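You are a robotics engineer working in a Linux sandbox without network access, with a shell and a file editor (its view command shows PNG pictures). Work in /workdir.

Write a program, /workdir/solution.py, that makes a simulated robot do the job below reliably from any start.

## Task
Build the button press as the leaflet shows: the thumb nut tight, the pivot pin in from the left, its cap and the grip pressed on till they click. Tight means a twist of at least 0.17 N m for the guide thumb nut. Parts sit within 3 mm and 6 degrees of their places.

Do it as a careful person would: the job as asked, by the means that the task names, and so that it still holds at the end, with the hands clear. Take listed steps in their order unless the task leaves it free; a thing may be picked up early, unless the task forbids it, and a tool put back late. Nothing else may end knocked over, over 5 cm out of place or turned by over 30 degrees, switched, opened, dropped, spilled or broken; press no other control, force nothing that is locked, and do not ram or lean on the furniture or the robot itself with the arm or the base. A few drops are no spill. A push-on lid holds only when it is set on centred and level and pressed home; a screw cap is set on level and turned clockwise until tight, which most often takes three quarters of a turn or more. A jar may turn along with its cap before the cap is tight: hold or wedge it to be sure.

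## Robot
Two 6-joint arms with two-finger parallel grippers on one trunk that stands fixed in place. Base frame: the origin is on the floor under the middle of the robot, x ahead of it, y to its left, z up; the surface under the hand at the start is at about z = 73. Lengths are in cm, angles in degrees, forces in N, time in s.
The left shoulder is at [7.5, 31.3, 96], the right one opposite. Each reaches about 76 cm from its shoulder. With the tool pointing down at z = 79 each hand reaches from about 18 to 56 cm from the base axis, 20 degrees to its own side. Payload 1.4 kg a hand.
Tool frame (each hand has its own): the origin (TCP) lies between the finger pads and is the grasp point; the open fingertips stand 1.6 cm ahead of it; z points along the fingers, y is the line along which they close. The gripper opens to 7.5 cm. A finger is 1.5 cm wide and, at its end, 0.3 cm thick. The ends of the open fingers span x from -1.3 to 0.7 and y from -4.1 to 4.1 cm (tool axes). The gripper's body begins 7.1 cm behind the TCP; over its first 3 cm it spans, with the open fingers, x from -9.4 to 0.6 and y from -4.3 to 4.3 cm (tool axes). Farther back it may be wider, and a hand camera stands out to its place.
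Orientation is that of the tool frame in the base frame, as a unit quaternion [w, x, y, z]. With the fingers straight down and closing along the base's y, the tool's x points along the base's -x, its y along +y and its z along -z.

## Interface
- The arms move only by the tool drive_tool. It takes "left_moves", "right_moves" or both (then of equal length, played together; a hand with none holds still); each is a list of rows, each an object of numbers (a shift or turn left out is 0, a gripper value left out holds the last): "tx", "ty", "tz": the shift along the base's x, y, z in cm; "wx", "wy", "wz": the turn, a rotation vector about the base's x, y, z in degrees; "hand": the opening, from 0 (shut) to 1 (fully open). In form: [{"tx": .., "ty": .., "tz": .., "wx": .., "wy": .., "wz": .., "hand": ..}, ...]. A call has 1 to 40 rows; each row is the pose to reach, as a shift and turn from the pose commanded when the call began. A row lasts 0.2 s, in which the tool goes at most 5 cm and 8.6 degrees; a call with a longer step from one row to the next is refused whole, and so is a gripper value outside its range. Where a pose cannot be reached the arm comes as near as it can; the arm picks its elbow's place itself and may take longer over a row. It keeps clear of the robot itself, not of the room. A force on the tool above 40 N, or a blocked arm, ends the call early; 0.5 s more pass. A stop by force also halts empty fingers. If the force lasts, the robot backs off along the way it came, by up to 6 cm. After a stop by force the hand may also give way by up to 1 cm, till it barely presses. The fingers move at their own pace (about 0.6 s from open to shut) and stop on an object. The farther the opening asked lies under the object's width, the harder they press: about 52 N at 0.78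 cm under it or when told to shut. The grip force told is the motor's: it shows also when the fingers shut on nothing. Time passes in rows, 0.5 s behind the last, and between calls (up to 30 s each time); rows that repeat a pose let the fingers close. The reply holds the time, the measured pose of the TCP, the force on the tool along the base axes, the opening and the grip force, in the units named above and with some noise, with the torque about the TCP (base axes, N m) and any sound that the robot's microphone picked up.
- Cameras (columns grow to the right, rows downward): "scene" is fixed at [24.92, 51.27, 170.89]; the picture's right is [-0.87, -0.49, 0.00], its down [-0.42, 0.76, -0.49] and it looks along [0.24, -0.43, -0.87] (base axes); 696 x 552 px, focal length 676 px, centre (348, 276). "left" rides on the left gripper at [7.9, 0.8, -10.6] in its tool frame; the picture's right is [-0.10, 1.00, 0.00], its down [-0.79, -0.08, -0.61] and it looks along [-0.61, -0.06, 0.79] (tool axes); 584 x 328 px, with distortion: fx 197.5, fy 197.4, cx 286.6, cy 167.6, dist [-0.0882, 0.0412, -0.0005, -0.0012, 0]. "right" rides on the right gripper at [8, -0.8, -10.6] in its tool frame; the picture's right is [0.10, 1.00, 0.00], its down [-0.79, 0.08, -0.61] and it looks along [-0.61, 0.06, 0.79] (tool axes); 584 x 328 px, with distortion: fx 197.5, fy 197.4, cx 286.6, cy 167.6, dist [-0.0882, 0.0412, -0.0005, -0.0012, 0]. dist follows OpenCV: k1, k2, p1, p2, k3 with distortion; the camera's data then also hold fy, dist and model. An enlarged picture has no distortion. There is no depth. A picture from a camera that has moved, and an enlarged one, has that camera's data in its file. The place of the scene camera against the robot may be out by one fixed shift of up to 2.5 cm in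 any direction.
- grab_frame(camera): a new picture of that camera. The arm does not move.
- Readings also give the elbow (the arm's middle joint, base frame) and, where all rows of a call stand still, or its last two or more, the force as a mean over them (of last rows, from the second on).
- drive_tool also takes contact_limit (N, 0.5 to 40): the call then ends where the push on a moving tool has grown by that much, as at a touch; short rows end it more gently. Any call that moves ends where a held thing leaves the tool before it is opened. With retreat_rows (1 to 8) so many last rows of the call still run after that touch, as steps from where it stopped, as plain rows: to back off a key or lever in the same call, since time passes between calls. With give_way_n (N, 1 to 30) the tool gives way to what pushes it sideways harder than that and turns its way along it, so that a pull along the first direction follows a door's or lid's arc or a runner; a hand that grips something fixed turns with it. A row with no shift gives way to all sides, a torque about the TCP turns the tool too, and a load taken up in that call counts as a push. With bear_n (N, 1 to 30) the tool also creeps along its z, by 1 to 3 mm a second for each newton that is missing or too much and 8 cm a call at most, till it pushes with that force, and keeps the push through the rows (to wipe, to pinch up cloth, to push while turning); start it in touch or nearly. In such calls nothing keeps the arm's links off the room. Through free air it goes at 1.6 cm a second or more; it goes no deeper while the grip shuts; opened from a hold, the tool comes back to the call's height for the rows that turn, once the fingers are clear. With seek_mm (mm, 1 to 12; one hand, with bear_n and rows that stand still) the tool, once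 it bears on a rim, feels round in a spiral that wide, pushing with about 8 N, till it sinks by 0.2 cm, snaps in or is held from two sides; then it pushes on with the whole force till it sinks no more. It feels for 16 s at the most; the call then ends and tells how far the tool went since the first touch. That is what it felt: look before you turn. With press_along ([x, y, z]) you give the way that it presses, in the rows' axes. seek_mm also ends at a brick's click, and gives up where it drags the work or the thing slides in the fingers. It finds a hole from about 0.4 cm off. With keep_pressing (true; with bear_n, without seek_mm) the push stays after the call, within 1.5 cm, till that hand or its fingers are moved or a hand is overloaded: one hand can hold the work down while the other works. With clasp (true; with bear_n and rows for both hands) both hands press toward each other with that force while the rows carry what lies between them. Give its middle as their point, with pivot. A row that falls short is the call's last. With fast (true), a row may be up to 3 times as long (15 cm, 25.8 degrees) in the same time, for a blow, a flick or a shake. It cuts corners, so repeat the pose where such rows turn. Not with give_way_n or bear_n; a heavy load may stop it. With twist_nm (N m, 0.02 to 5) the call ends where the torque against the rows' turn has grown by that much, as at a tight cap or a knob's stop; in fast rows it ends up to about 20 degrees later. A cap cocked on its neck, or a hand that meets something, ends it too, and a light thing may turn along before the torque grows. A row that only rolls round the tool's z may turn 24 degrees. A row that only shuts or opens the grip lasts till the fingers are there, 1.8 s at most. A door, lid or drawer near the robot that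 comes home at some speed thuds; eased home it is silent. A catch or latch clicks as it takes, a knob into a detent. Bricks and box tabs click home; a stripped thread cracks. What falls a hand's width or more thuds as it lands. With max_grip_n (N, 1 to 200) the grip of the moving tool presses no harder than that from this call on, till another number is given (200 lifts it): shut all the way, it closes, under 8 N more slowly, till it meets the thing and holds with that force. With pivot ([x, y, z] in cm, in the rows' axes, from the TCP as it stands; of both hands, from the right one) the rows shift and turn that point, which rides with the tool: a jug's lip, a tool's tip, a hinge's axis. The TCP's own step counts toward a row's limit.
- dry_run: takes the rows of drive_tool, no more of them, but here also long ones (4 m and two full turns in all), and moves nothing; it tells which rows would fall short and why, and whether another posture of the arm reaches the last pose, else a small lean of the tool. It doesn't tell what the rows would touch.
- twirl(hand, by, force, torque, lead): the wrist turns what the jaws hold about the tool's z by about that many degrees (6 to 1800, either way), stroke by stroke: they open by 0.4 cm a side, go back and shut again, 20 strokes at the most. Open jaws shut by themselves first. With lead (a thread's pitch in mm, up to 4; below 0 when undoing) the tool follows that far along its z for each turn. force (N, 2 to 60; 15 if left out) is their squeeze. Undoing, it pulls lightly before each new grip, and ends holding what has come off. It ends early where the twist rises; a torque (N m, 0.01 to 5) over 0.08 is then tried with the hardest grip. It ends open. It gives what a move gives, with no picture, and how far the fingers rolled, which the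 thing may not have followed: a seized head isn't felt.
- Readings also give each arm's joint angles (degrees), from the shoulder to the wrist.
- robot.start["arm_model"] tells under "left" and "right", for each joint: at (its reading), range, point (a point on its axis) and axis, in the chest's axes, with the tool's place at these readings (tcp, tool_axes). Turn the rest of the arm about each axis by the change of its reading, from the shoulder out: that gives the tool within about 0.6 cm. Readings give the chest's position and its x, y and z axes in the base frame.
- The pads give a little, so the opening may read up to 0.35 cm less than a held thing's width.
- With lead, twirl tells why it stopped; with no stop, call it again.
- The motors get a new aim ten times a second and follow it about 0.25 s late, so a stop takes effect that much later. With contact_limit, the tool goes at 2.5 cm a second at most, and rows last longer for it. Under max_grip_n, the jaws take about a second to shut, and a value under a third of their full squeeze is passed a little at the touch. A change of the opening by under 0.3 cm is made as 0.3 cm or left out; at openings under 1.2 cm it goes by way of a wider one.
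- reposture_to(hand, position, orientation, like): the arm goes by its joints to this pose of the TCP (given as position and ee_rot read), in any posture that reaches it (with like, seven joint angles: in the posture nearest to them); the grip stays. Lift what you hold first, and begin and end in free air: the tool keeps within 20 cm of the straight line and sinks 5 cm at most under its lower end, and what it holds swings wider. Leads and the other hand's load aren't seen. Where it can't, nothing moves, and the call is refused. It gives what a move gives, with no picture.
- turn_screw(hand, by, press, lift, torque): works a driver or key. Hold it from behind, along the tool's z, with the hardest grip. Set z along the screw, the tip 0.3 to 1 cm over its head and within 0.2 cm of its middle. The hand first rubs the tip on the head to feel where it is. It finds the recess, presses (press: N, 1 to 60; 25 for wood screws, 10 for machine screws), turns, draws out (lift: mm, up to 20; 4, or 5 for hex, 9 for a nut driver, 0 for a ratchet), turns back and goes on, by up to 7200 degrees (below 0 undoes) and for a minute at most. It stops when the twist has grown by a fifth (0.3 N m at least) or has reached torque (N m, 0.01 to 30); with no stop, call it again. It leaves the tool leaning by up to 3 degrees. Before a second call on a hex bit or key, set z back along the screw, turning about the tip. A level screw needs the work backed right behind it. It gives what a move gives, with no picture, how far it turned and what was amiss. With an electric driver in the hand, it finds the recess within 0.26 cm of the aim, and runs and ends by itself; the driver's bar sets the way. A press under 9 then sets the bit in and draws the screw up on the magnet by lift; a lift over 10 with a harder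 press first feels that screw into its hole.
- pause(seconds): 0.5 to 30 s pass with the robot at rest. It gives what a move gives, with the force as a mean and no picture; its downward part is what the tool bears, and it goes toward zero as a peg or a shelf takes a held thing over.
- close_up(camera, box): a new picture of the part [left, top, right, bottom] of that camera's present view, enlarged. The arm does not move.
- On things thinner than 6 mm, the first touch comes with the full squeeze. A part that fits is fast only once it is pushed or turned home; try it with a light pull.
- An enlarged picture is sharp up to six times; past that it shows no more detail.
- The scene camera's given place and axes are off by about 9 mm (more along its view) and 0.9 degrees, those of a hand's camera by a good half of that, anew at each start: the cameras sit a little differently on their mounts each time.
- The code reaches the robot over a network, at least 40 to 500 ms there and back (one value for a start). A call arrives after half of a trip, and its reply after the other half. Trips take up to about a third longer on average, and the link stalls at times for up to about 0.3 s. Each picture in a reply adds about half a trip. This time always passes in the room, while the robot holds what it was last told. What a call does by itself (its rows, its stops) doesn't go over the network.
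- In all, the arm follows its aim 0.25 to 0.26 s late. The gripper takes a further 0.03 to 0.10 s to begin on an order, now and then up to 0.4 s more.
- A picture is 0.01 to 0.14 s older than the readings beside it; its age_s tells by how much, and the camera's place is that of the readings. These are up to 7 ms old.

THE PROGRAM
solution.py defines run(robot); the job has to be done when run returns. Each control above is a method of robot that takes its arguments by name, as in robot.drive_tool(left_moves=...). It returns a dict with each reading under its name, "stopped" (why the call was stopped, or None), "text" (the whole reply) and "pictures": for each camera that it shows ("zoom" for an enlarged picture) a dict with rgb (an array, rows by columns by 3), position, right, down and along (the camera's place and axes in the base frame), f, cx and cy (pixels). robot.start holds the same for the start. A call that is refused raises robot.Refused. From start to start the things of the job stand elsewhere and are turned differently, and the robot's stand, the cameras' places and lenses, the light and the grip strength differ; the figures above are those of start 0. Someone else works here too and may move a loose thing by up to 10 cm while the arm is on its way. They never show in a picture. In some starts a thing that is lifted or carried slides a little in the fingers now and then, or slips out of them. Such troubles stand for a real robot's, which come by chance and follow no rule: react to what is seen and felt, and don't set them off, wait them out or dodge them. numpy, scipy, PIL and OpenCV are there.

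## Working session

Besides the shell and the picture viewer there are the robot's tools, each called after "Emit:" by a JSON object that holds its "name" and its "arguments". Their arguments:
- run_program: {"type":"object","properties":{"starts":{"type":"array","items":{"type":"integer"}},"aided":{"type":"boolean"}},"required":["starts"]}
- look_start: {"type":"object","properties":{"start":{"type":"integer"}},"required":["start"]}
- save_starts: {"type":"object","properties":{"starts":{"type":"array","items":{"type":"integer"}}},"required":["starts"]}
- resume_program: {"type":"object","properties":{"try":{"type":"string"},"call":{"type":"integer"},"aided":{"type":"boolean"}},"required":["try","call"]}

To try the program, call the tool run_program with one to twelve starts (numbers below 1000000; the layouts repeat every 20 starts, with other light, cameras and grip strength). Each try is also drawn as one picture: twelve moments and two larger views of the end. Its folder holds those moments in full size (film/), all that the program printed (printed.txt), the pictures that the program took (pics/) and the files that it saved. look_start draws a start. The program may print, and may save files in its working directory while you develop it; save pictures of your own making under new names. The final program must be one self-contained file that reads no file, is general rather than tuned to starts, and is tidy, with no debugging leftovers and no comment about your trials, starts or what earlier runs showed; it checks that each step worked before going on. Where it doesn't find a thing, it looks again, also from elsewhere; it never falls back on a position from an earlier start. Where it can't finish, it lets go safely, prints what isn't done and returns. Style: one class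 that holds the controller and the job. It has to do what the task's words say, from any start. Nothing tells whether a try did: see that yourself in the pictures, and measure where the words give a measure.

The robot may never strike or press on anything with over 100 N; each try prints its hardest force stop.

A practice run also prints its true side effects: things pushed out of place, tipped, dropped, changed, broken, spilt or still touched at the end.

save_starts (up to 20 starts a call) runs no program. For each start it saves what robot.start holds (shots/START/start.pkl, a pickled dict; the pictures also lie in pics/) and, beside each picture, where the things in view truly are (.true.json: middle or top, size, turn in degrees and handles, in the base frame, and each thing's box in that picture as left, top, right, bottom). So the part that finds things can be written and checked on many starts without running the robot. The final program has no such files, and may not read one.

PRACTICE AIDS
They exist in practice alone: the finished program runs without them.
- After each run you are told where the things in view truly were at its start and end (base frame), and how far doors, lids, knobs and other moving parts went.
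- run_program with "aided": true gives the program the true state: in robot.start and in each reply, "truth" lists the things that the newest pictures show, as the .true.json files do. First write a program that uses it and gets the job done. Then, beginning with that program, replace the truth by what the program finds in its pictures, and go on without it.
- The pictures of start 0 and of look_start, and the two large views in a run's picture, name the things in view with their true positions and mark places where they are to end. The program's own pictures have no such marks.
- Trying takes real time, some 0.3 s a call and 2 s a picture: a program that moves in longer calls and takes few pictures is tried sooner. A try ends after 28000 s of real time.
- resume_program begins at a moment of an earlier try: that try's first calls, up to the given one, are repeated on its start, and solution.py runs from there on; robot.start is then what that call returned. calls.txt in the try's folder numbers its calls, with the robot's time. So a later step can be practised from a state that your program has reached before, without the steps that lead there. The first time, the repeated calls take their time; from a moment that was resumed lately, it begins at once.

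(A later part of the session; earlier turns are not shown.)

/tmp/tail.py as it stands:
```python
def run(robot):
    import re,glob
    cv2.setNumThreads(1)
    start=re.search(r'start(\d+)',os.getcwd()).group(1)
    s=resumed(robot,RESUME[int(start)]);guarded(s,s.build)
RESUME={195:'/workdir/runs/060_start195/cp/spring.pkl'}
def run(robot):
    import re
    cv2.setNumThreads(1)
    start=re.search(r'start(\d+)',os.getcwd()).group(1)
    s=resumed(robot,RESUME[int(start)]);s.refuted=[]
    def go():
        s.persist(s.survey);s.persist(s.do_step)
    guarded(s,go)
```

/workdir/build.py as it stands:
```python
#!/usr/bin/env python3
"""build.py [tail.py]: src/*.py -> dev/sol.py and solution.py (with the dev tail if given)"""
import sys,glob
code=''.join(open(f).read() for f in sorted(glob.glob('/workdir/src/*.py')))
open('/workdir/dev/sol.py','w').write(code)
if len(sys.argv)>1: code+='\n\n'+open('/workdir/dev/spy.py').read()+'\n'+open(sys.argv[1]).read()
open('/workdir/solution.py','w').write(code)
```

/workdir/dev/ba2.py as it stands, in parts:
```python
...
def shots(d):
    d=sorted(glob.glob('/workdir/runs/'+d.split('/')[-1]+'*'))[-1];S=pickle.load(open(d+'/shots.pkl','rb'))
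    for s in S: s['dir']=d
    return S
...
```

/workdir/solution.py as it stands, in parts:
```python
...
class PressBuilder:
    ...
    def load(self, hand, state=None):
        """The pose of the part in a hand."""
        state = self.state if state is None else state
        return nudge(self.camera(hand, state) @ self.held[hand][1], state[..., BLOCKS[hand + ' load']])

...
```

Emit:
{"name": "run_program", "arguments": {"starts": [227,228,229,230,231,232,233,234,235,236,237,238], "aided": true}}

```text
start 227: the program ran to its end; ended at 2078 s after 1008 calls; force stops 0; side effects: none; picture: runs/064_start227/film.png
truly, at the start (base frame, cm): press frame middle [62.1, -14.6, 85.1], turned -94.0 degrees; lower die middle [44.4, 2.3, 76.4], turned -109.0 degrees; guide bush middle [41.7, 24.5, 74.8], turned 120.0 degrees; return spring middle [43.9, -10.9, 74.2], turned -163.0 degrees; press ram middle [55.9, 24.8, 78.0], turned 96.0 degrees; press lever middle [43.7, -34.9, 74.0], turned 4.0 degrees; pivot pin middle [46.3, 7.5, 77.0], turned -109.0 degrees; edge guide middle [67.7, -38.6, 74.1], turned -23.0 degrees; pivot cap middle [45.4, -21.1, 73.8], turned 81.0 degrees; lever grip middle [55.1, -44.2, 74.4], turned 36.0 degrees; guide thumb nut middle [54.9, -32.3, 73.9], turned -132.0 degrees; die block middle [46.3, 7.5, 74.6], turned -109.0 degrees
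truly, at the end (base frame, cm): press frame middle [46.9, -14.0, 85.1], turned -86.0 degrees; lower die middle [42.5, -12.5, 78.9], turned 14.0 degrees; guide bush middle [42.6, -12.5, 89.5], turned 109.0 degrees; return spring middle [42.5, -12.5, 92.5], turned -146.0 degrees; press ram middle [42.5, -12.5, 89.7], turned 60.0 degrees; press lever middle [40.6, -12.6, 95.7], turned -87.0 degrees; pivot pin middle [48.1, -12.1, 95.7], turned 4.0 degrees; edge guide middle [42.9, -18.8, 79.8], turned -86.0 degrees; pivot cap middle [48.3, -15.0, 95.7], turned 4.0 degrees; lever grip middle [31.6, -13.1, 95.6], turned 95.0 degrees; guide thumb nut middle [43.0, -19.1, 80.2], turned -95.0 degrees
The press is built.

start 228: the program ran to its end; ended at 1836 s after 1089 calls; force stops 0; side effects: none; picture: runs/064_start228/film.png
truly, at the start (base frame, cm): press frame middle [53.9, 0.5, 85.1], turned -90.0 degrees; lower die middle [53.8, 25.8, 76.4], turned -57.0 degrees; guide bush middle [68.0, 18.2, 74.8], turned 65.0 degrees; return spring middle [33.0, 36.1, 74.2], turned -37.0 degrees; press ram middle [43.0, 35.0, 78.0], turned 120.0 degrees; press lever middle [34.7, -15.4, 74.0], turned 28.0 degrees; pivot pin middle [50.9, 30.4, 77.0], turned -57.0 degrees; edge guide middle [55.4, -22.5, 74.1], turned -77.0 degrees; pivot cap middle [61.3, -16.2, 73.8], turned 31.0 degrees; lever grip middle [42.0, -30.2, 74.4], turned 123.0 degrees; guide thumb nut middle [45.2, -18.1, 73.9], turned -73.0 degrees; torn waist middle [39.0, -71.0, 74.7], turned -90.0 degrees; die block middle [50.9, 30.4, 74.6], turned -57.0 degrees; new waist middle [50.0, -71.0, 74.7], turned -90.0 degrees
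truly, at the end (base frame, cm): press frame middle [46.1, -9.6, 85.1], turned -91.0 degrees; lower die middle [41.9, -7.8, 78.9], turned -108.0 degrees; guide bush middle [41.8, -7.8, 89.5], turned 22.0 degrees; return spring middle [41.7, -7.7, 92.5], turned -88.0 degrees; press ram middle [41.7, -7.8, 89.7], turned 59.0 degrees; press lever middle [39.8, -7.8, 95.7], turned -91.0 degrees; pivot pin middle [47.4, -7.8, 95.7], turned -1.0 degrees; edge guide middle [41.7, -14.1, 79.8], turned -91.0 degrees; pivot cap middle [47.3, -10.7, 95.7], turned -1.0 degrees; lever grip middle [30.8, -7.7, 95.6], turned 92.0 degrees; guide thumb nut middle [41.7, -14.4, 80.2], turned -125.0 degrees
The press is built.

start 229: the program ran to its end; ended at 1873 s after 1016 calls; force stops 0; side effects: none; picture: runs/064_start229/film.png
truly, at the start (base frame, cm): press frame middle [62.0, -15.2, 85.1], turned -19.0 degrees; lower die middle [51.5, 6.7, 76.4], turned -73.0 degrees; guide bush middle [36.7, 31.6, 74.8], turned -108.0 degrees; return spring middle [37.0, 15.2, 74.2], turned -69.0 degrees; press ram middle [32.7, 25.1, 78.0], turned -40.0 degrees; press lever middle [37.0, -31.6, 74.0], turned -13.0 degrees; pivot pin middle [49.8, 12.0, 77.0], turned -73.0 degrees; edge guide middle [61.1, -42.3, 74.1], turned -95.0 degrees; pivot cap middle [44.8, -9.8, 73.8], turned 96.0 degrees; lever grip middle [53.1, -51.1, 74.4], turned 3.0 degrees; guide thumb nut middle [56.3, -33.6, 73.9], turned 155.0 degrees; die block middle [49.8, 12.0, 74.6], turned -73.0 degrees; torn waist middle [39.0, -81.0, 74.7], turned -90.0 degrees
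truly, at the end (base frame, cm): press frame middle [47.4, -11.9, 85.1], turned -89.0 degrees; lower die middle [43.1, -10.3, 78.9], turned -91.0 degrees; guide bush middle [43.0, -10.3, 89.5], turned -102.0 degrees; return spring middle [43.0, -10.4, 92.5], turned -124.0 degrees; press ram middle [43.0, -10.3, 89.7], turned -74.0 degrees; press lever middle [41.1, -10.3, 95.7], turned -89.0 degrees; pivot pin middle [48.7, -10.1, 95.7], turned 1.0 degrees; edge guide middle [43.2, -16.6, 79.8], turned -89.0 degrees; pivot cap middle [48.7, -13.0, 95.7], turned -179.0 degrees; lever grip middle [32.1, -10.5, 95.6], turned 94.0 degrees; guide thumb nut middle [43.2, -16.9, 80.2], turned 174.0 degrees
The press is built.

start 230: the program ran to its end; ended at 1829 s after 1023 calls; force stops 0; side effects: none; picture: runs/064_start230/film.png
truly, at the start (base frame, cm): press frame middle [60.0, -12.8, 85.1], turned -9.0 degrees; lower die middle [55.7, 10.9, 76.4], turned -82.0 degrees; guide bush middle [39.9, 30.4, 74.8], turned 153.0 degrees; return spring middle [42.3, 12.7, 74.2], turned 146.0 degrees; press ram middle [32.1, 29.3, 78.0], turned -123.0 degrees; press lever middle [34.5, -27.6, 74.0], turned 0.0 degrees; pivot pin middle [54.9, 16.4, 77.0], turned -82.0 degrees; edge guide middle [42.1, -13.2, 74.1], turned -92.0 degrees; pivot cap middle [31.7, -5.8, 73.8], turned -27.0 degrees; lever grip middle [45.9, -31.4, 74.4], turned -54.0 degrees; guide thumb nut middle [40.9, -22.7, 73.9], turned 36.0 degrees; die block middle [54.9, 16.4, 74.6], turned -82.0 degrees
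truly, at the end (base frame, cm): press frame middle [48.9, -8.3, 85.1], turned -86.0 degrees; lower die middle [44.5, -6.8, 78.9], turned 3.0 degrees; guide bush middle [44.6, -6.9, 89.5], turned 131.0 degrees; return spring middle [44.5, -6.9, 92.5], turned 117.0 degrees; press ram middle [44.6, -6.8, 89.7], turned -164.0 degrees; press lever middle [42.6, -7.0, 95.7], turned -86.0 degrees; pivot pin middle [50.1, -6.3, 95.7], turned 4.0 degrees; edge guide middle [45.0, -13.0, 79.8], turned -87.0 degrees; pivot cap middle [50.3, -9.3, 95.7], turned 4.0 degrees; lever grip middle [33.6, -7.6, 95.6], turned -91.0 degrees; guide thumb nut middle [45.0, -13.4, 80.2], turned -158.0 degrees
The press is built.

start 231: the program ran to its end; ended at 2091 s after 1021 calls; force stops 0; side effects: none; picture: runs/064_start231/film.png
truly, at the start (base frame, cm): press frame middle [65.4, -14.0, 85.1], turned -92.0 degrees; lower die middle [55.7, 18.9, 76.4], turned -104.0 degrees; guide bush middle [38.1, 18.3, 74.8], turned -114.0 degrees; return spring middle [42.3, -9.7, 74.2], turned -27.0 degrees; press ram middle [62.5, 28.8, 78.0], turned -42.0 degrees; press lever middle [32.5, -24.1, 74.0], turned -6.0 degrees; pivot pin middle [57.1, 24.2, 77.0], turned -104.0 degrees; edge guide middle [53.4, 7.2, 74.1], turned -171.0 degrees; pivot cap middle [37.0, -14.0, 73.8], turned 0.0 degrees; lever grip middle [59.0, -41.0, 74.4], turned 118.0 degrees; guide thumb nut middle [48.3, -20.8, 73.9], turned -177.0 degrees; torn waist middle [39.0, -76.0, 74.7], turned -90.0 degrees; pink coat button middle [61.2, 58.2, 74.2], turned 146.0 degrees
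truly, at the end (base frame, cm): press frame middle [47.8, -11.0, 85.1], turned -85.0 degrees; lower die middle [43.5, -9.6, 78.9], turned -151.0 degrees; guide bush middle [43.4, -9.6, 89.5], turned -156.0 degrees; return spring middle [43.3, -9.5, 92.5], turned -54.0 degrees; press ram middle [43.4, -9.6, 89.7], turned -87.0 degrees; press lever middle [41.5, -9.8, 95.7], turned -85.0 degrees; pivot pin middle [49.0, -9.0, 95.7], turned -175.0 degrees; edge guide middle [43.9, -15.9, 79.8], turned -85.0 degrees; pivot cap middle [49.2, -12.0, 95.7], turned 5.0 degrees; lever grip middle [32.5, -10.6, 95.6], turned -86.0 degrees; guide thumb nut middle [44.0, -16.2, 80.2], turned -164.0 degrees
The press is built.

start 232: the program ran to its end; ended at 1788 s after 1051 calls; force stops 0; side effects: none; picture: runs/064_start232/film.png
truly, at the start (base frame, cm): press frame middle [54.0, -9.7, 85.1], turned -91.0 degrees; lower die middle [47.6, 16.0, 76.4], turned -117.0 degrees; guide bush middle [38.1, 2.4, 74.8], turned 161.0 degrees; return spring middle [53.1, 6.9, 74.2], turned -116.0 degrees; press ram middle [59.6, 26.8, 78.0], turned 88.0 degrees; press lever middle [41.1, -35.8, 74.0], turned -2.0 degrees; pivot pin middle [50.1, 20.9, 77.0], turned -117.0 degrees; edge guide middle [59.1, -28.4, 74.1], turned 142.0 degrees; pivot cap middle [42.8, -23.5, 73.8], turned -103.0 degrees; lever grip middle [51.7, -53.9, 74.4], turned -112.0 degrees; guide thumb nut middle [58.4, -36.2, 73.9], turned -70.0 degrees; die block middle [50.1, 20.9, 74.6], turned -117.0 degrees; pink coat button middle [61.2, 53.2, 74.2], turned 146.0 degrees; blue coat button middle [61.3, 57.5, 74.2], turned -82.0 degrees
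truly, at the end (base frame, cm): press frame middle [46.4, -9.4, 85.1], turned -85.0 degrees; lower die middle [42.1, -8.1, 78.9], turned -144.0 degrees; guide bush middle [42.0, -8.0, 89.5], turned -165.0 degrees; return spring middle [41.9, -8.0, 92.5], turned -131.0 degrees; press ram middle [41.9, -8.0, 89.7], turned 52.0 degrees; press lever middle [40.0, -8.1, 95.7], turned -85.0 degrees; pivot pin middle [47.5, -7.5, 95.7], turned -175.0 degrees; edge guide middle [42.5, -14.3, 79.8], turned -85.0 degrees; pivot cap middle [47.8, -10.4, 95.7], turned -175.0 degrees; lever grip middle [31.1, -8.8, 95.6], turned -86.0 degrees; guide thumb nut middle [42.6, -14.6, 80.2], turned -13.0 degrees
The press is built.

start 233: the program ran to its end; ended at 2013 s after 1233 calls; force stops 0; side effects: none; picture: runs/064_start233/film.png
truly, at the start (base frame, cm): press frame middle [66.9, -31.0, 85.1], turned -81.0 degrees; lower die middle [51.6, 8.4, 76.4], turned -67.0 degrees; guide bush middle [36.2, 33.5, 74.8], turned -135.0 degrees; return spring middle [37.9, 28.0, 74.2], turned -30.0 degrees; press ram middle [44.1, 28.5, 78.0], turned 171.0 degrees; press lever middle [38.0, -26.7, 74.0], turned -1.0 degrees; pivot pin middle [49.5, 13.5, 77.0], turned -67.0 degrees; edge guide middle [38.3, -5.3, 74.1], turned -66.0 degrees; pivot cap middle [43.6, -33.0, 73.8], turned 122.0 degrees; lever grip middle [44.2, -42.3, 74.4], turned 168.0 degrees; guide thumb nut middle [29.7, -38.6, 73.9], turned 57.0 degrees; die block middle [49.5, 13.5, 74.6], turned -67.0 degrees
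truly, at the end (base frame, cm): press frame middle [47.4, -10.9, 85.1], turned -85.0 degrees; lower die middle [43.1, -9.5, 78.9], turned -122.0 degrees; guide bush middle [43.0, -9.4, 89.5], turned -176.0 degrees; return spring middle [43.0, -9.4, 92.5], turned -71.0 degrees; press ram middle [43.0, -9.4, 89.7], turned 121.0 degrees; press lever middle [41.0, -9.6, 95.7], turned -85.0 degrees; pivot pin middle [48.6, -8.9, 95.7], turned 5.0 degrees; edge guide middle [43.5, -15.8, 79.8], turned -86.0 degrees; pivot cap middle [48.8, -11.9, 95.7], turned 5.0 degrees; lever grip middle [32.1, -10.4, 95.6], turned -86.0 degrees; guide thumb nut middle [43.6, -16.1, 80.2], turned 4.0 degrees
The press is built.

start 234: the program ran to its end; ended at 1977 s after 990 calls; force stops 0; side effects: none; picture: runs/064_start234/film.png
truly, at the start (base frame, cm): press frame middle [39.9, -15.8, 85.1], turned 90.0 degrees; lower die middle [56.9, 1.6, 76.4], turned -69.0 degrees; guide bush middle [30.8, 3.9, 74.8], turned 50.0 degrees; return spring middle [58.7, -20.1, 74.2], turned -87.0 degrees; press ram middle [46.0, 15.4, 78.0], turned 76.0 degrees; press lever middle [32.2, -38.7, 74.0], turned -23.0 degrees; pivot pin middle [54.9, 6.8, 77.0], turned -69.0 degrees; edge guide middle [42.8, -52.5, 74.1], turned 37.0 degrees; pivot cap middle [44.7, -32.0, 73.8], turned 20.0 degrees; lever grip middle [58.6, -60.3, 74.4], turned 104.0 degrees; guide thumb nut middle [61.8, -33.5, 73.9], turned 48.0 degrees; die block middle [54.9, 6.8, 74.6], turned -69.0 degrees
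truly, at the end (base frame, cm): press frame middle [46.5, -15.1, 85.1], turned -88.0 degrees; lower die middle [42.1, -13.5, 78.9], turned 57.0 degrees; guide bush middle [42.1, -13.5, 89.5], turned -9.0 degrees; return spring middle [42.0, -13.5, 92.5], turned -97.0 degrees; press ram middle [42.1, -13.6, 89.7], turned 49.0 degrees; press lever middle [40.2, -13.6, 95.7], turned -88.0 degrees; pivot pin middle [47.7, -13.1, 95.7], turned 2.0 degrees; edge guide middle [42.3, -19.8, 79.8], turned -88.0 degrees; pivot cap middle [47.8, -16.1, 95.7], turned -178.0 degrees; lever grip middle [31.2, -13.9, 95.6], turned 93.0 degrees; guide thumb nut middle [42.4, -20.1, 80.2], turned 101.0 degrees
The press is built.

start 235: the program ran to its end; ended at 1696 s after 958 calls; force stops 0; side effects: none; picture: runs/064_start235/film.png
truly, at the start (base frame, cm): press frame middle [52.6, -16.3, 85.1], turned -79.0 degrees; lower die middle [45.0, 1.7, 76.4], turned -114.0 degrees; guide bush middle [45.9, 20.4, 74.8], turned -98.0 degrees; return spring middle [60.1, 26.6, 74.2], turned 177.0 degrees; press ram middle [58.4, 13.9, 78.0], turned -147.0 degrees; press lever middle [34.6, -44.0, 74.0], turned 17.0 degrees; pivot pin middle [47.3, 6.7, 77.0], turned -114.0 degrees; edge guide middle [44.2, -37.2, 74.1], turned 140.0 degrees; pivot cap middle [66.5, -33.7, 73.8], turned 165.0 degrees; lever grip middle [58.5, -42.4, 74.4], turned 90.0 degrees; guide thumb nut middle [53.4, -33.8, 73.9], turned 26.0 degrees; die block middle [47.3, 6.7, 74.6], turned -114.0 degrees; pink coat button middle [61.2, 43.2, 74.2], turned 146.0 degrees; blue coat button middle [61.3, 47.5, 74.2], turned -82.0 degrees; black coat button middle [65.5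, 43.1, 74.2], turned 12.0 degrees; teal coat button middle [65.3, 47.4, 74.2], turned -28.0 degrees
truly, at the end (base frame, cm): press frame middle [47.9, -14.5, 85.1], turned -84.0 degrees; lower die middle [43.5, -13.2, 78.9], turned 12.0 degrees; guide bush middle [43.5, -13.2, 89.5], turned -122.0 degrees; press ram middle [43.5, -13.2, 89.7], turned -176.0 degrees; press lever middle [41.5, -13.3, 95.7], turned -85.0 degrees; pivot pin middle [49.0, -12.5, 95.7], turned 6.0 degrees; edge guide middle [44.1, -19.5, 79.8], turned -84.0 degrees; pivot cap middle [49.3, -15.5, 95.7], turned -174.0 degrees; lever grip middle [32.6, -14.2, 95.6], turned 180.0 degrees; guide thumb nut middle [44.2, -19.8, 80.2], turned 57.0 degrees
The press is built.

start 236: the program ran to its end; ended at 1612 s after 891 calls; force stops 0; side effects: none; picture: runs/064_start236/film.png
truly, at the start (base frame, cm): press frame middle [55.1, -12.9, 85.1], turned -2.0 degrees; lower die middle [51.3, 4.0, 76.4], turned -94.0 degrees; guide bush middle [50.9, 24.2, 74.8], turned 82.0 degrees; return spring middle [36.5, 13.7, 74.2], turned -118.0 degrees; press ram middle [38.2, 28.6, 78.0], turned -142.0 degrees; press lever middle [34.6, -31.0, 74.0], turned -6.0 degrees; pivot pin middle [51.8, 9.5, 77.0], turned -94.0 degrees; edge guide middle [27.6, -13.2, 74.1], turned 139.0 degrees; pivot cap middle [37.8, -13.0, 73.8], turned 56.0 degrees; lever grip middle [30.7, -46.8, 74.4], turned 118.0 degrees; guide thumb nut middle [47.7, -42.8, 73.9], turned 169.0 degrees; die block middle [51.8, 9.5, 74.6], turned -94.0 degrees
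truly, at the end (base frame, cm): press frame middle [47.2, -13.1, 85.1], turned -85.0 degrees; lower die middle [42.8, -11.7, 78.9], turned 30.0 degrees; guide bush middle [42.8, -11.7, 89.5], turned 61.0 degrees; return spring middle [42.7, -11.7, 92.5], turned -149.0 degrees; press ram middle [42.8, -11.6, 89.7], turned -168.0 degrees; press lever middle [40.8, -11.8, 95.7], turned -85.0 degrees; pivot pin middle [48.3, -11.1, 95.7], turned 5.0 degrees; edge guide middle [43.2, -18.0, 79.8], turned -85.0 degrees; pivot cap middle [48.6, -14.0, 95.7], turned 5.0 degrees; lever grip middle [31.8, -12.6, 95.6], turned -85.0 degrees; guide thumb nut middle [43.3, -18.3, 80.2], turned -156.0 degrees
The press is built.

start 237: the program ran to its end; ended at 1730 s after 1003 calls; force stops 0; side effects: none; picture: runs/064_start237/film.png
truly, at the start (base frame, cm): press frame middle [46.9, -14.5, 85.1], turned 179.0 degrees; lower die middle [50.1, 7.4, 76.4], turned -98.0 degrees; guide bush middle [29.4, -17.5, 74.8], turned -23.0 degrees; return spring middle [58.7, -0.2, 74.2], turned -152.0 degrees; press ram middle [43.1, 24.6, 78.0], turned 123.0 degrees; press lever middle [30.1, -39.1, 74.0], turned -28.0 degrees; pivot pin middle [50.9, 12.9, 77.0], turned -98.0 degrees; edge guide middle [42.3, -54.4, 74.1], turned -64.0 degrees; pivot cap middle [32.9, -23.1, 73.8], turned 143.0 degrees; lever grip middle [53.5, -41.7, 74.4], turned 109.0 degrees; guide thumb nut middle [45.8, -47.0, 73.9], turned -127.0 degrees; die block middle [50.9, 12.9, 74.6], turned -98.0 degrees
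truly, at the end (base frame, cm): press frame middle [47.2, -10.3, 85.1], turned -87.0 degrees; lower die middle [42.8, -8.8, 78.9], turned 15.0 degrees; guide bush middle [42.8, -8.7, 89.5], turned -71.0 degrees; return spring middle [42.8, -8.6, 92.5], turned 160.0 degrees; press ram middle [42.8, -8.7, 89.7], turned 85.0 degrees; press lever middle [40.9, -8.8, 95.7], turned -87.0 degrees; pivot pin middle [48.4, -8.4, 95.7], turned 3.0 degrees; edge guide middle [43.1, -15.1, 79.8], turned -87.0 degrees; pivot cap middle [48.5, -11.4, 95.7], turned 3.0 degrees; lever grip middle [31.9, -9.2, 95.6], turned 96.0 degrees; guide thumb nut middle [43.2, -15.4, 80.2], turned 150.0 degrees
The press is built.

start 238: the program ran to its end; ended at 1731 s after 905 calls; force stops 0; side effects: none; picture: runs/064_start238/film.png
truly, at the start (base frame, cm): press frame middle [53.6, -2.4, 85.1], turned -102.0 degrees; lower die middle [49.3, 17.4, 76.4], turned -82.0 degrees; guide bush middle [36.8, 33.0, 74.8], turned 23.0 degrees; return spring middle [46.7, 36.9, 74.2], turned -70.0 degrees; press ram middle [51.6, 29.2, 78.0], turned -165.0 degrees; press lever middle [39.0, -27.8, 74.0], turned 2.0 degrees; pivot pin middle [48.6, 22.8, 77.0], turned -82.0 degrees; edge guide middle [60.3, -23.8, 74.1], turned -103.0 degrees; pivot cap middle [44.7, -29.8, 73.8], turned 30.0 degrees; lever grip middle [51.6, -43.5, 74.4], turned 59.0 degrees; guide thumb nut middle [32.1, -35.0, 73.9], turned -27.0 degrees; torn waist middle [39.0, -76.0, 74.7], turned -90.0 degrees; die block middle [48.6, 22.8, 74.6], turned -82.0 degrees
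truly, at the end (base frame, cm): press frame middle [46.9, -6.2, 85.1], turned -84.0 degrees; lower die middle [42.5, -4.9, 78.9], turned -102.0 degrees; guide bush middle [42.4, -4.9, 89.5], turned 10.0 degrees; return spring middle [42.3, -4.9, 92.5], turned -85.0 degrees; press ram middle [42.4, -4.9, 89.7], turned 150.0 degrees; press lever middle [40.5, -5.0, 95.7], turned -84.0 degrees; pivot pin middle [48.0, -4.3, 95.7], turned 6.0 degrees; edge guide middle [43.1, -11.2, 79.8], turned -84.0 degrees; pivot cap middle [48.3, -7.2, 95.7], turned 6.0 degrees; lever grip middle [31.5, -5.9, 95.6], turned -110.0 degrees; guide thumb nut middle [43.1, -11.5, 80.2], turned 45.0 degrees
The press is built.
```

```bash
cd /workdir; for r in runs/064_*; do echo "== $r"; grep -n "TROUBLE\|forget\|leant on\|refute\|recover\|   ! " $r/log.txt | grep -v "heard" | cut -c1-190 | head -20; done
```

```text
== runs/064_start227
282:   ! #534 drive_tool stopped in row 5 (right hand): the torque grew by the amount asked; the commanded pose is now the measured one ['stopped in row 5 (right hand): the torque grew by th
283:   ! #537 drive_tool stopped in row 3 (right hand): the torque grew by the amount asked; the commanded pose is now the measured one ['stopped in row 3 (right hand): the torque grew by th
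284:   ! #540 drive_tool stopped in row 3 (right hand): the torque grew by the amount asked; the commanded pose is now the measured one ['stopped in row 3 (right hand): the torque grew by th
== runs/064_start228
253:   ! #561 drive_tool stopped in row 7 (right hand): the torque grew by the amount asked; the commanded pose is now the measured one ['stopped in row 7 (right hand): the torque grew by th
254:   ! #564 drive_tool stopped in row 3 (right hand): the torque grew by the amount asked; the commanded pose is now the measured one ['stopped in row 3 (right hand): the torque grew by th
256:   ! #568 drive_tool stopped in row 3 (right hand): the torque grew by the amount asked; the commanded pose is now the measured one ['stopped in row 3 (right hand): the torque grew by th
== runs/064_start229
223:   ! #454 drive_tool stopped in row 4 (right hand): the torque grew by the amount asked; the commanded pose is now the measured one ['stopped in row 4 (right hand): the torque grew by th
225:   ! #458 drive_tool stopped in row 3 (right hand): the torque grew by the amount asked; the commanded pose is now the measured one ['stopped in row 3 (right hand): the torque grew by th
226:   ! #461 drive_tool stopped in row 3 (right hand): the torque grew by the amount asked; the commanded pose is now the measured one ['stopped in row 3 (right hand): the torque grew by th
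== runs/064_start230
268:   ! #537 drive_tool stopped in row 3 (right hand): the torque grew by the amount asked; the commanded pose is now the measured one ['stopped in row 3 (right hand): the torque grew by th
269:   ! #540 drive_tool stopped in row 4 (right hand): the torque grew by the amount asked; the commanded pose is now the measured one ['stopped in row 4 (right hand): the torque grew by th
271:   ! #544 drive_tool stopped in row 3 (right hand): the torque grew by the amount asked; the commanded pose is now the measured one ['stopped in row 3 (right hand): the torque grew by th
== runs/064_start231
248:   ! #532 drive_tool stopped in row 7 (right hand): the torque grew by the amount asked; the commanded pose is now the measured one ['stopped in row 7 (right hand): the torque grew by th
249:   ! #535 drive_tool stopped in row 4 (right hand): the torque grew by the amount asked; the commanded pose is now the measured one ['stopped in row 4 (right hand): the torque grew by th
250:   ! #538 drive_tool stopped in row 3 (right hand): the torque grew by the amount asked; the commanded pose is now the measured one ['stopped in row 3 (right hand): the torque grew by th
== runs/064_start232
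224:   ! #479 drive_tool stopped in row 8 (right hand): the torque grew by the amount asked; the commanded pose is now the measured one ['stopped in row 8 (right hand): the torque grew by th
225:   ! #482 drive_tool stopped in row 3 (right hand): the torque grew by the amount asked; the commanded pose is now the measured one ['stopped in row 3 (right hand): the torque grew by th
226:   ! #485 drive_tool stopped in row 4 (right hand): the torque grew by the amount asked; the commanded pose is now the measured one ['stopped in row 4 (right hand): the torque grew by th
== runs/064_start233
279:   ! #751 drive_tool stopped in row 7 (right hand): the torque grew by the amount asked; the commanded pose is now the measured one ['stopped in row 7 (right hand): the torque grew by th
280:   ! #754 drive_tool stopped in row 3 (right hand): the torque grew by the amount asked; the commanded pose is now the measured one ['stopped in row 3 (right hand): the torque grew by th
281:   ! #757 drive_tool stopped in row 3 (right hand): the torque grew by the amount asked; the commanded pose is now the measured one ['stopped in row 3 (right hand): the torque grew by th
== runs/064_start234
267:   ! #477 drive_tool stopped in row 8 (right hand): the torque grew by the amount asked; the commanded pose is now the measured one ['stopped in row 8 (right hand): the torque grew by th
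268:   ! #480 drive_tool stopped in row 4 (right hand): the torque grew by the amount asked; the commanded pose is now the measured one ['stopped in row 4 (right hand): the torque grew by th
269:   ! #483 drive_tool stopped in row 5 (right hand): the torque grew by the amount asked; the commanded pose is now the measured one ['stopped in row 5 (right hand): the torque grew by th
== runs/064_start235
184:   ! #389 drive_tool stopped in row 10 (right hand): the torque grew by the amount asked; the commanded pose is now the measured one ['stopped in row 10 (right hand): the torque grew by 
185:   ! #392 drive_tool stopped in row 3 (right hand): the torque grew by the amount asked; the commanded pose is now the measured one ['stopped in row 3 (right hand): the torque grew by th
186:   ! #395 drive_tool stopped in row 3 (right hand): the torque grew by the amount asked; the commanded pose is now the measured one ['stopped in row 3 (right hand): the torque grew by th
== runs/064_start236
217:   ! #433 drive_tool stopped in row 8 (right hand): the torque grew by the amount asked; the commanded pose is now the measured one ['stopped in row 8 (right hand): the torque grew by th
218:   ! #436 drive_tool stopped in row 4 (right hand): the torque grew by the amount asked; the commanded pose is now the measured one ['stopped in row 4 (right hand): the torque grew by th
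219:   ! #439 drive_tool stopped in row 3 (right hand): the torque grew by the amount asked; the commanded pose is now the measured one ['stopped in row 3 (right hand): the torque grew by th
== runs/064_start237
34:[#97 t=217 real=676 cpu=133] forget ['spring'] None
224:   ! #448 drive_tool stopped in row 6 (right hand): the torque grew by the amount asked; the commanded pose is now the measured one ['stopped in row 6 (right hand): the torque grew by th
225:   ! #451 drive_tool stopped in row 4 (right hand): the torque grew by the amount asked; the commanded pose is now the measured one ['stopped in row 4 (right hand): the torque grew by th
226:   ! #454 drive_tool stopped in row 3 (right hand): the torque grew by the amount asked; the commanded pose is now the measured one ['stopped in row 3 (right hand): the torque grew by th
== runs/064_start238
170:[#242 t=432 real=779 cpu=108] forget ['nut'] None
209:   ! #407 drive_tool stopped in row 8 (right hand): the torque grew by the amount asked; the commanded pose is now the measured one ['stopped in row 8 (right hand): the torque grew by th
210:   ! #410 drive_tool stopped in row 4 (right hand): the torque grew by the amount asked; the commanded pose is now the measured one ['stopped in row 4 (right hand): the torque grew by th
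212:   ! #414 drive_tool stopped in row 5 (right hand): the torque grew by the amount asked; the commanded pose is now the measured one ['stopped in row 5 (right hand): the torque grew by th
```

View /workdir/runs/064_start235/film.png

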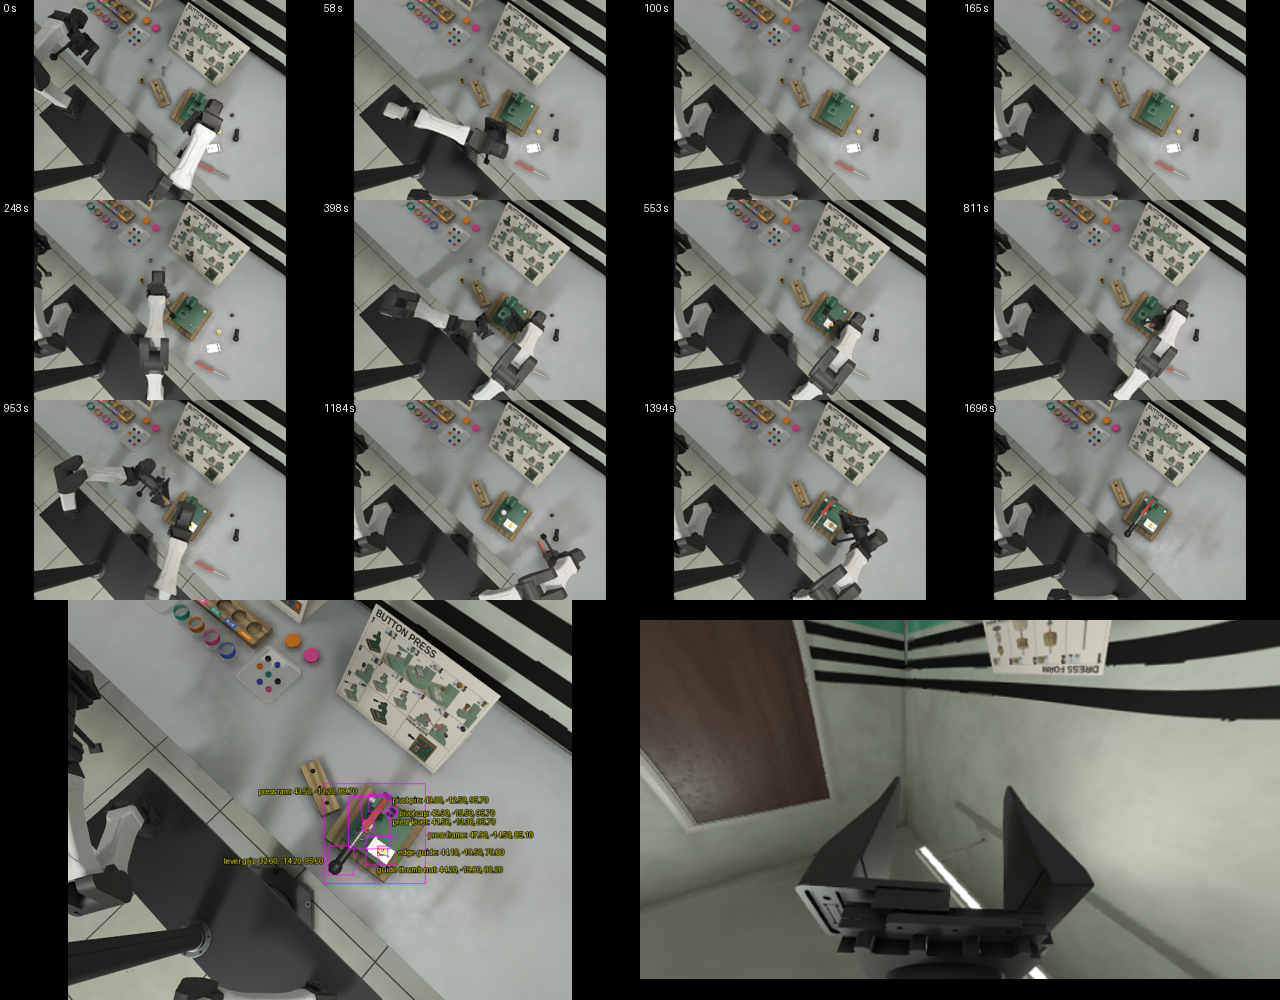

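```bash
cd /workdir; grep -n "DONE\|see_seated" runs/064_start235/log.txt | cut -c1-160; cd dev; python - <<'E'
import pickle
S=pickle.load(open('../runs/064_start235/shots.pkl','rb'))
print(S[-1]['truth']['return spring'])
print([(s['n'],s['name'],s['by']) for s in S[-12:]])
E
cd ..; python build.py; python -m pyflakes solution.py 2>&1 | head; awk 'length>130' solution.py | wc -l; grep -n "#" solution.py | cut -c1-170; grep -n "open(\|import \|print(\|truth" solution.py; sed -n 1,30p solution.py
```

```text
86:[#170 t=320 real=768 cpu=132] see_seated ['die'] True
87:[#170 t=320 real=768 cpu=132] DONE die (array([-0.  ,  0.01,  5.9 ]), 0, 12.0)
144:[#249 t=435 real=947 cpu=152] see_seated ['guide'] True
145:[#249 t=435 real=947 cpu=152] DONE guide (array([ 6.31, -0.15,  6.8 ]), 0, -83.0)
177:[#293 t=496 real=1035 cpu=163] see_seated ['nut'] True
188:[#399 t=883 real=1452 cpu=166] DONE nut (array([6.63, 0.02, 7.2 ]), 0, 57.0)
228:[#455 t=970 real=1552 cpu=183] see_seated ['bush'] True
229:[#455 t=970 real=1552 cpu=183] DONE bush (array([-0.  ,  0.01, 16.5 ]), 0, -121.0)
270:[#523 t=1056 real=1646 cpu=200] see_seated ['spring'] True
271:[#523 t=1056 real=1646 cpu=200] DONE spring (array([ 0.02,  0.21, 19.5 ]), 0, 128.0)
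343:[#619 t=1156 real=1797 cpu=218] see_seated ['ram'] True
344:[#619 t=1156 real=1797 cpu=218] DONE ram (array([-0.  ,  0.01, 16.7 ]), 0, -176.0)
405:[#718 t=1289 real=1995 cpu=243] see_seated ['lever'] True
406:[#718 t=1289 real=1995 cpu=243] DONE lever (array([-0.02, -2.1 , 22.7 ]), 90, -84.0)
442:[#766 t=1366 real=2095 cpu=253] see_seated ['pin'] True
443:[#766 t=1366 real=2095 cpu=253] DONE pin (array([-0.12,  5.55, 22.7 ]), 90, 6.0)
479:[#822 t=1450 real=2214 cpu=259] DONE cap (array([ 2.88,  5.44, 22.7 ]), 90, -175.0)
524:[#885 t=1536 real=2326 cpu=276] see_seated ['grip'] True
535:[#908 t=1595 real=2431 cpu=280] see_seated ['grip'] True
540:[#927 t=1639 real=2468 cpu=283] see_seated ['grip'] True
544:[#938 t=1657 real=2489 cpu=286] see_seated ['grip'] True
548:[#950 t=1676 real=2503 cpu=289] see_seated ['grip'] True
550:[#950 t=1676 real=2503 cpu=289] DONE grip (array([ -0.15, -10.93,  22.6 ]), 90, 180.0)
558:[#957 t=1689 real=2515 cpu=292] see_seated ['die'] True
559:[#957 t=1689 real=2515 cpu=292] DONE die (array([-0.  ,  0.01,  5.9 ]), 0, 12.0)
{'name': 'return spring', 'centre': [43.5, -13.2, 92.5], 'size': [2.2, 2.2, 2.4], 'yaw': 128.0, 'tilt': 0, 'foot_top_z': [91.3, 93.7]}
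[(411, 'right', 'see_focus'), (412, 'right', 'look_at_frame'), (413, 'right', 'look_at_frame'), (414, 'right', 'see_focus'), (415, 'right', 'look_at_frame'), (416, 'right', 'look_at_frame'), (417, 'right', 'see_focus'), (418, 'scene', 'check_frame'), (419, 'scene', 'survey'), (420, 'scene', 'glance'), (421, 'right', 'look_at_frame'), (422, 'right', 'see_focus')]
python3.13: No module named pyflakes
0
12:# ---------------------------------------------------------------- poses
104:# ---------------------------------------------------------------- the arms
115:SWEEP = np.array([1, 1, 1, .6, .5, .3])  # how far each joint swings the hand
116:ROAMING = np.array([[-100., -82, 36, -82, -82, -112], [100, 112, 169, 82, 82, 112]])  # where detours are sought
184:FINGER = np.array([  # z, lowest x, thickness
212:# ---------------------------------------------------------------- obstacles
254:# ---------------------------------------------------------------- shapes, as the cameras see them
255:# A shape holds points on its edges (with their direction), on rims (with the normals to both sides), cones and
256:# points along tubes (these three show only as outlines) and convex solids (which hide what lies behind them).
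390:# ---------------------------------------------------------------- matching shapes to pictures
391:# A view is a dict: the picture, its gradients, the lens, the camera's pose and the cover that may hide things.
579:# ---------------------------------------------------------------- the press and its parts
580:# Frame axes: origin on the table under the ram, x to the right and y to the back of the press.
627:# A part's origin is its leading end: it goes to its seat along its own -z, the last depth cm inside something.
628:# width is what the fingers close on, and the fingertips stay above hold (in the part's z).
663:KNOB = PARTS['grip']._replace(width=3.3, hold=(0, 0, 4.4))  # the grip, held by its ball
665:MOST_LEAD = 9.6  # degrees; with a joint's aim farther ahead, the arm counts as blocked
667:FIRM_TWIST = .3  # N m
669:# A stance is the x and y of the frame's middle and its heading; at home both hands reach every seat.
677:GRASP_BEARS = np.array([1.6, .45, 1.6])  # N m about the tool's axes
684:TILT = dict(die=-30, guide=-25, nut=0, pin=20, cap=20)  # liked between the tool's z and the part's -z
685:LIFT = dict(die=2., pin=3.3)  # out of the die block
686:RELEASE = dict(bush=.9, nut=1.6)  # height over the seat at which the fingers open
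688:WEIGHT = dict(die=.65, guide=1.6, nut=.4, bush=.5, spring=.1, ram=1.45, lever=2.7, pin=.5, cap=.1, grip=.4)  # N
690:             cap=(.12, -10))  # cm short of the middle and degrees of lean with which a part first touches
692:# By how much a part that was left at its seat may be off, in its own axes.
696:VAGUE = {'spring': (.02, .02, .4), 'pinned lever': (.02, .5, .02)}  # coils and a rod look much the same when slid along
697:SEATED_BELOW, SEATED_WITHIN = dict(nut=.9, cap=.42, grip=1.), dict(spring=.55, lever=.2, grip=1.)  # cm, if not the usual
699:HANDY = np.array([42, 35, TABLE])  # for the left hand
700:MEETS = dict(ram='spring', pin='lever', cap='pin')  # a part that is put on may push this one away, or else sets it right
701:DETOUR = 2.  # cost of setting a part down on the way
702:SEATED_BY = dict(guide=['right'], pin=['left'], cap=['right'])  # at home, only this hand gets to the seat
708:LIKELY, SURE = .42, .62  # scores of a match
709:TALLEST = 10.  # of the loose things
710:BUSY = .006  # clutter that bare table does not reach
711:ALIKE = 'nut', 'bush', 'spring', 'cap'  # small and round, so that one may be taken for another from afar
712:IN_BLOCK = dict(die=2.08, pin=.8)  # height at which they stand in the die block
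713:TINT = dict(block='yellow', bush='yellow', nut='yellow', lever='red', cap='black', grip='black')  # all others are grey
844:    if name in ('lever', 'spring'):  # these are the same when turned over
846:    if name == 'guide':  # it does not balance on its fence
852:SAFE_RESTS = dict(RESTS, ram=RESTS['ram'][1::-1])  # for setting a part down, the best first
888:# One leg of a part's way: it is taken, maybe askew, and then seated or set down at a place.
901:# ---------------------------------------------------------------- the controller and the job
903:# What the pictures teach, in blocks of six numbers: each arm's joint offsets, backlash, passing play,
904:# camera mount and the place of its load, then the places of the scene camera, the frame and the part in focus.
912:FOLDED = -53., 133, 20, 0, 0  # all joints but the first of an arm that is out of the way
913:USUAL_LAG = np.array([[-.45, -.9, -.5, -.6, -.55, -.3], [.45, .7, .6, .5, .55, .3]])  # degrees, turning down and up
937:    # ------------------------------------------------------------ readings and estimates
1094:    # ------------------------------------------------------------ pictures
1186:    # ------------------------------------------------------------ free room
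1242:        to_axis = ((links[..., 12, :] - arm_base(hand)) * turn(2, q[..., 0])[..., 0]).sum(-1) - 5  # there the arm would flip
1349:    # ------------------------------------------------------------ motion
1545:    # ------------------------------------------------------------ viewpoints
1595:    # ------------------------------------------------------------ finding things
1651:            if match.score > LIKELY and shown > .5 * whole:  # the base alone does not tell which way it faces
1904:    # ------------------------------------------------------------ planning grasps
2043:    # ------------------------------------------------------------ taking a part
2219:        if T[2, 2] < -.9 and part.height > 5:  # it stands on its head, and is tipped over
2291:    # ------------------------------------------------------------ bringing a part to its seat
2438:    # ------------------------------------------------------------ pressing a part home with both hands
2501:    # ------------------------------------------------------------ hauling the frame to where both hands can work on it
2655:    # ------------------------------------------------------------ the steps of the leaflet
2942:            self.fast.discard('die')  # it only stands in its hole, so the snap may have jolted it
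2:from collections import namedtuple
3:from contextlib import suppress
4:from itertools import product
6:import cv2
7:import numpy as np
8:from scipy.ndimage import grey_opening, minimum_filter1d
9:from scipy.spatial import ConvexHull
10:from scipy.spatial.transform import Rotation
2947:        print('Trying again, as', trouble)
3035:            print('Stopped, as', trouble)
3038:        print('Not done: ' + ', '.join(self.to_do()) if self.to_do() else 'The press is built.')
"""Builds the button press of the leaflet with two arms. Lengths in cm, angles in degrees, forces in N."""
from collections import namedtuple
from contextlib import suppress
from itertools import product

import cv2
import numpy as np
from scipy.ndimage import grey_opening, minimum_filter1d
from scipy.spatial import ConvexHull
from scipy.spatial.transform import Rotation

# ---------------------------------------------------------------- poses

X, Y, Z = np.eye(3)


def unit(v):
    v = np.asarray(v, float)
    return v / np.maximum(np.linalg.norm(v, axis=-1, keepdims=True), 1e-12)


def turn(axis, degrees):
    """Rotation matrices about the axis of that number."""
    a = np.radians(np.asarray(degrees, float))
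    i, j = (axis + 1) % 3, (axis + 2) % 3
    R = np.zeros(a.shape + (3, 3))
    R[..., axis, axis] = 1
    R[..., i, i] = R[..., j, j] = np.cos(a)
    R[..., j, i] = np.sin(a)
    R[..., i, j] = -np.sin(a)
```

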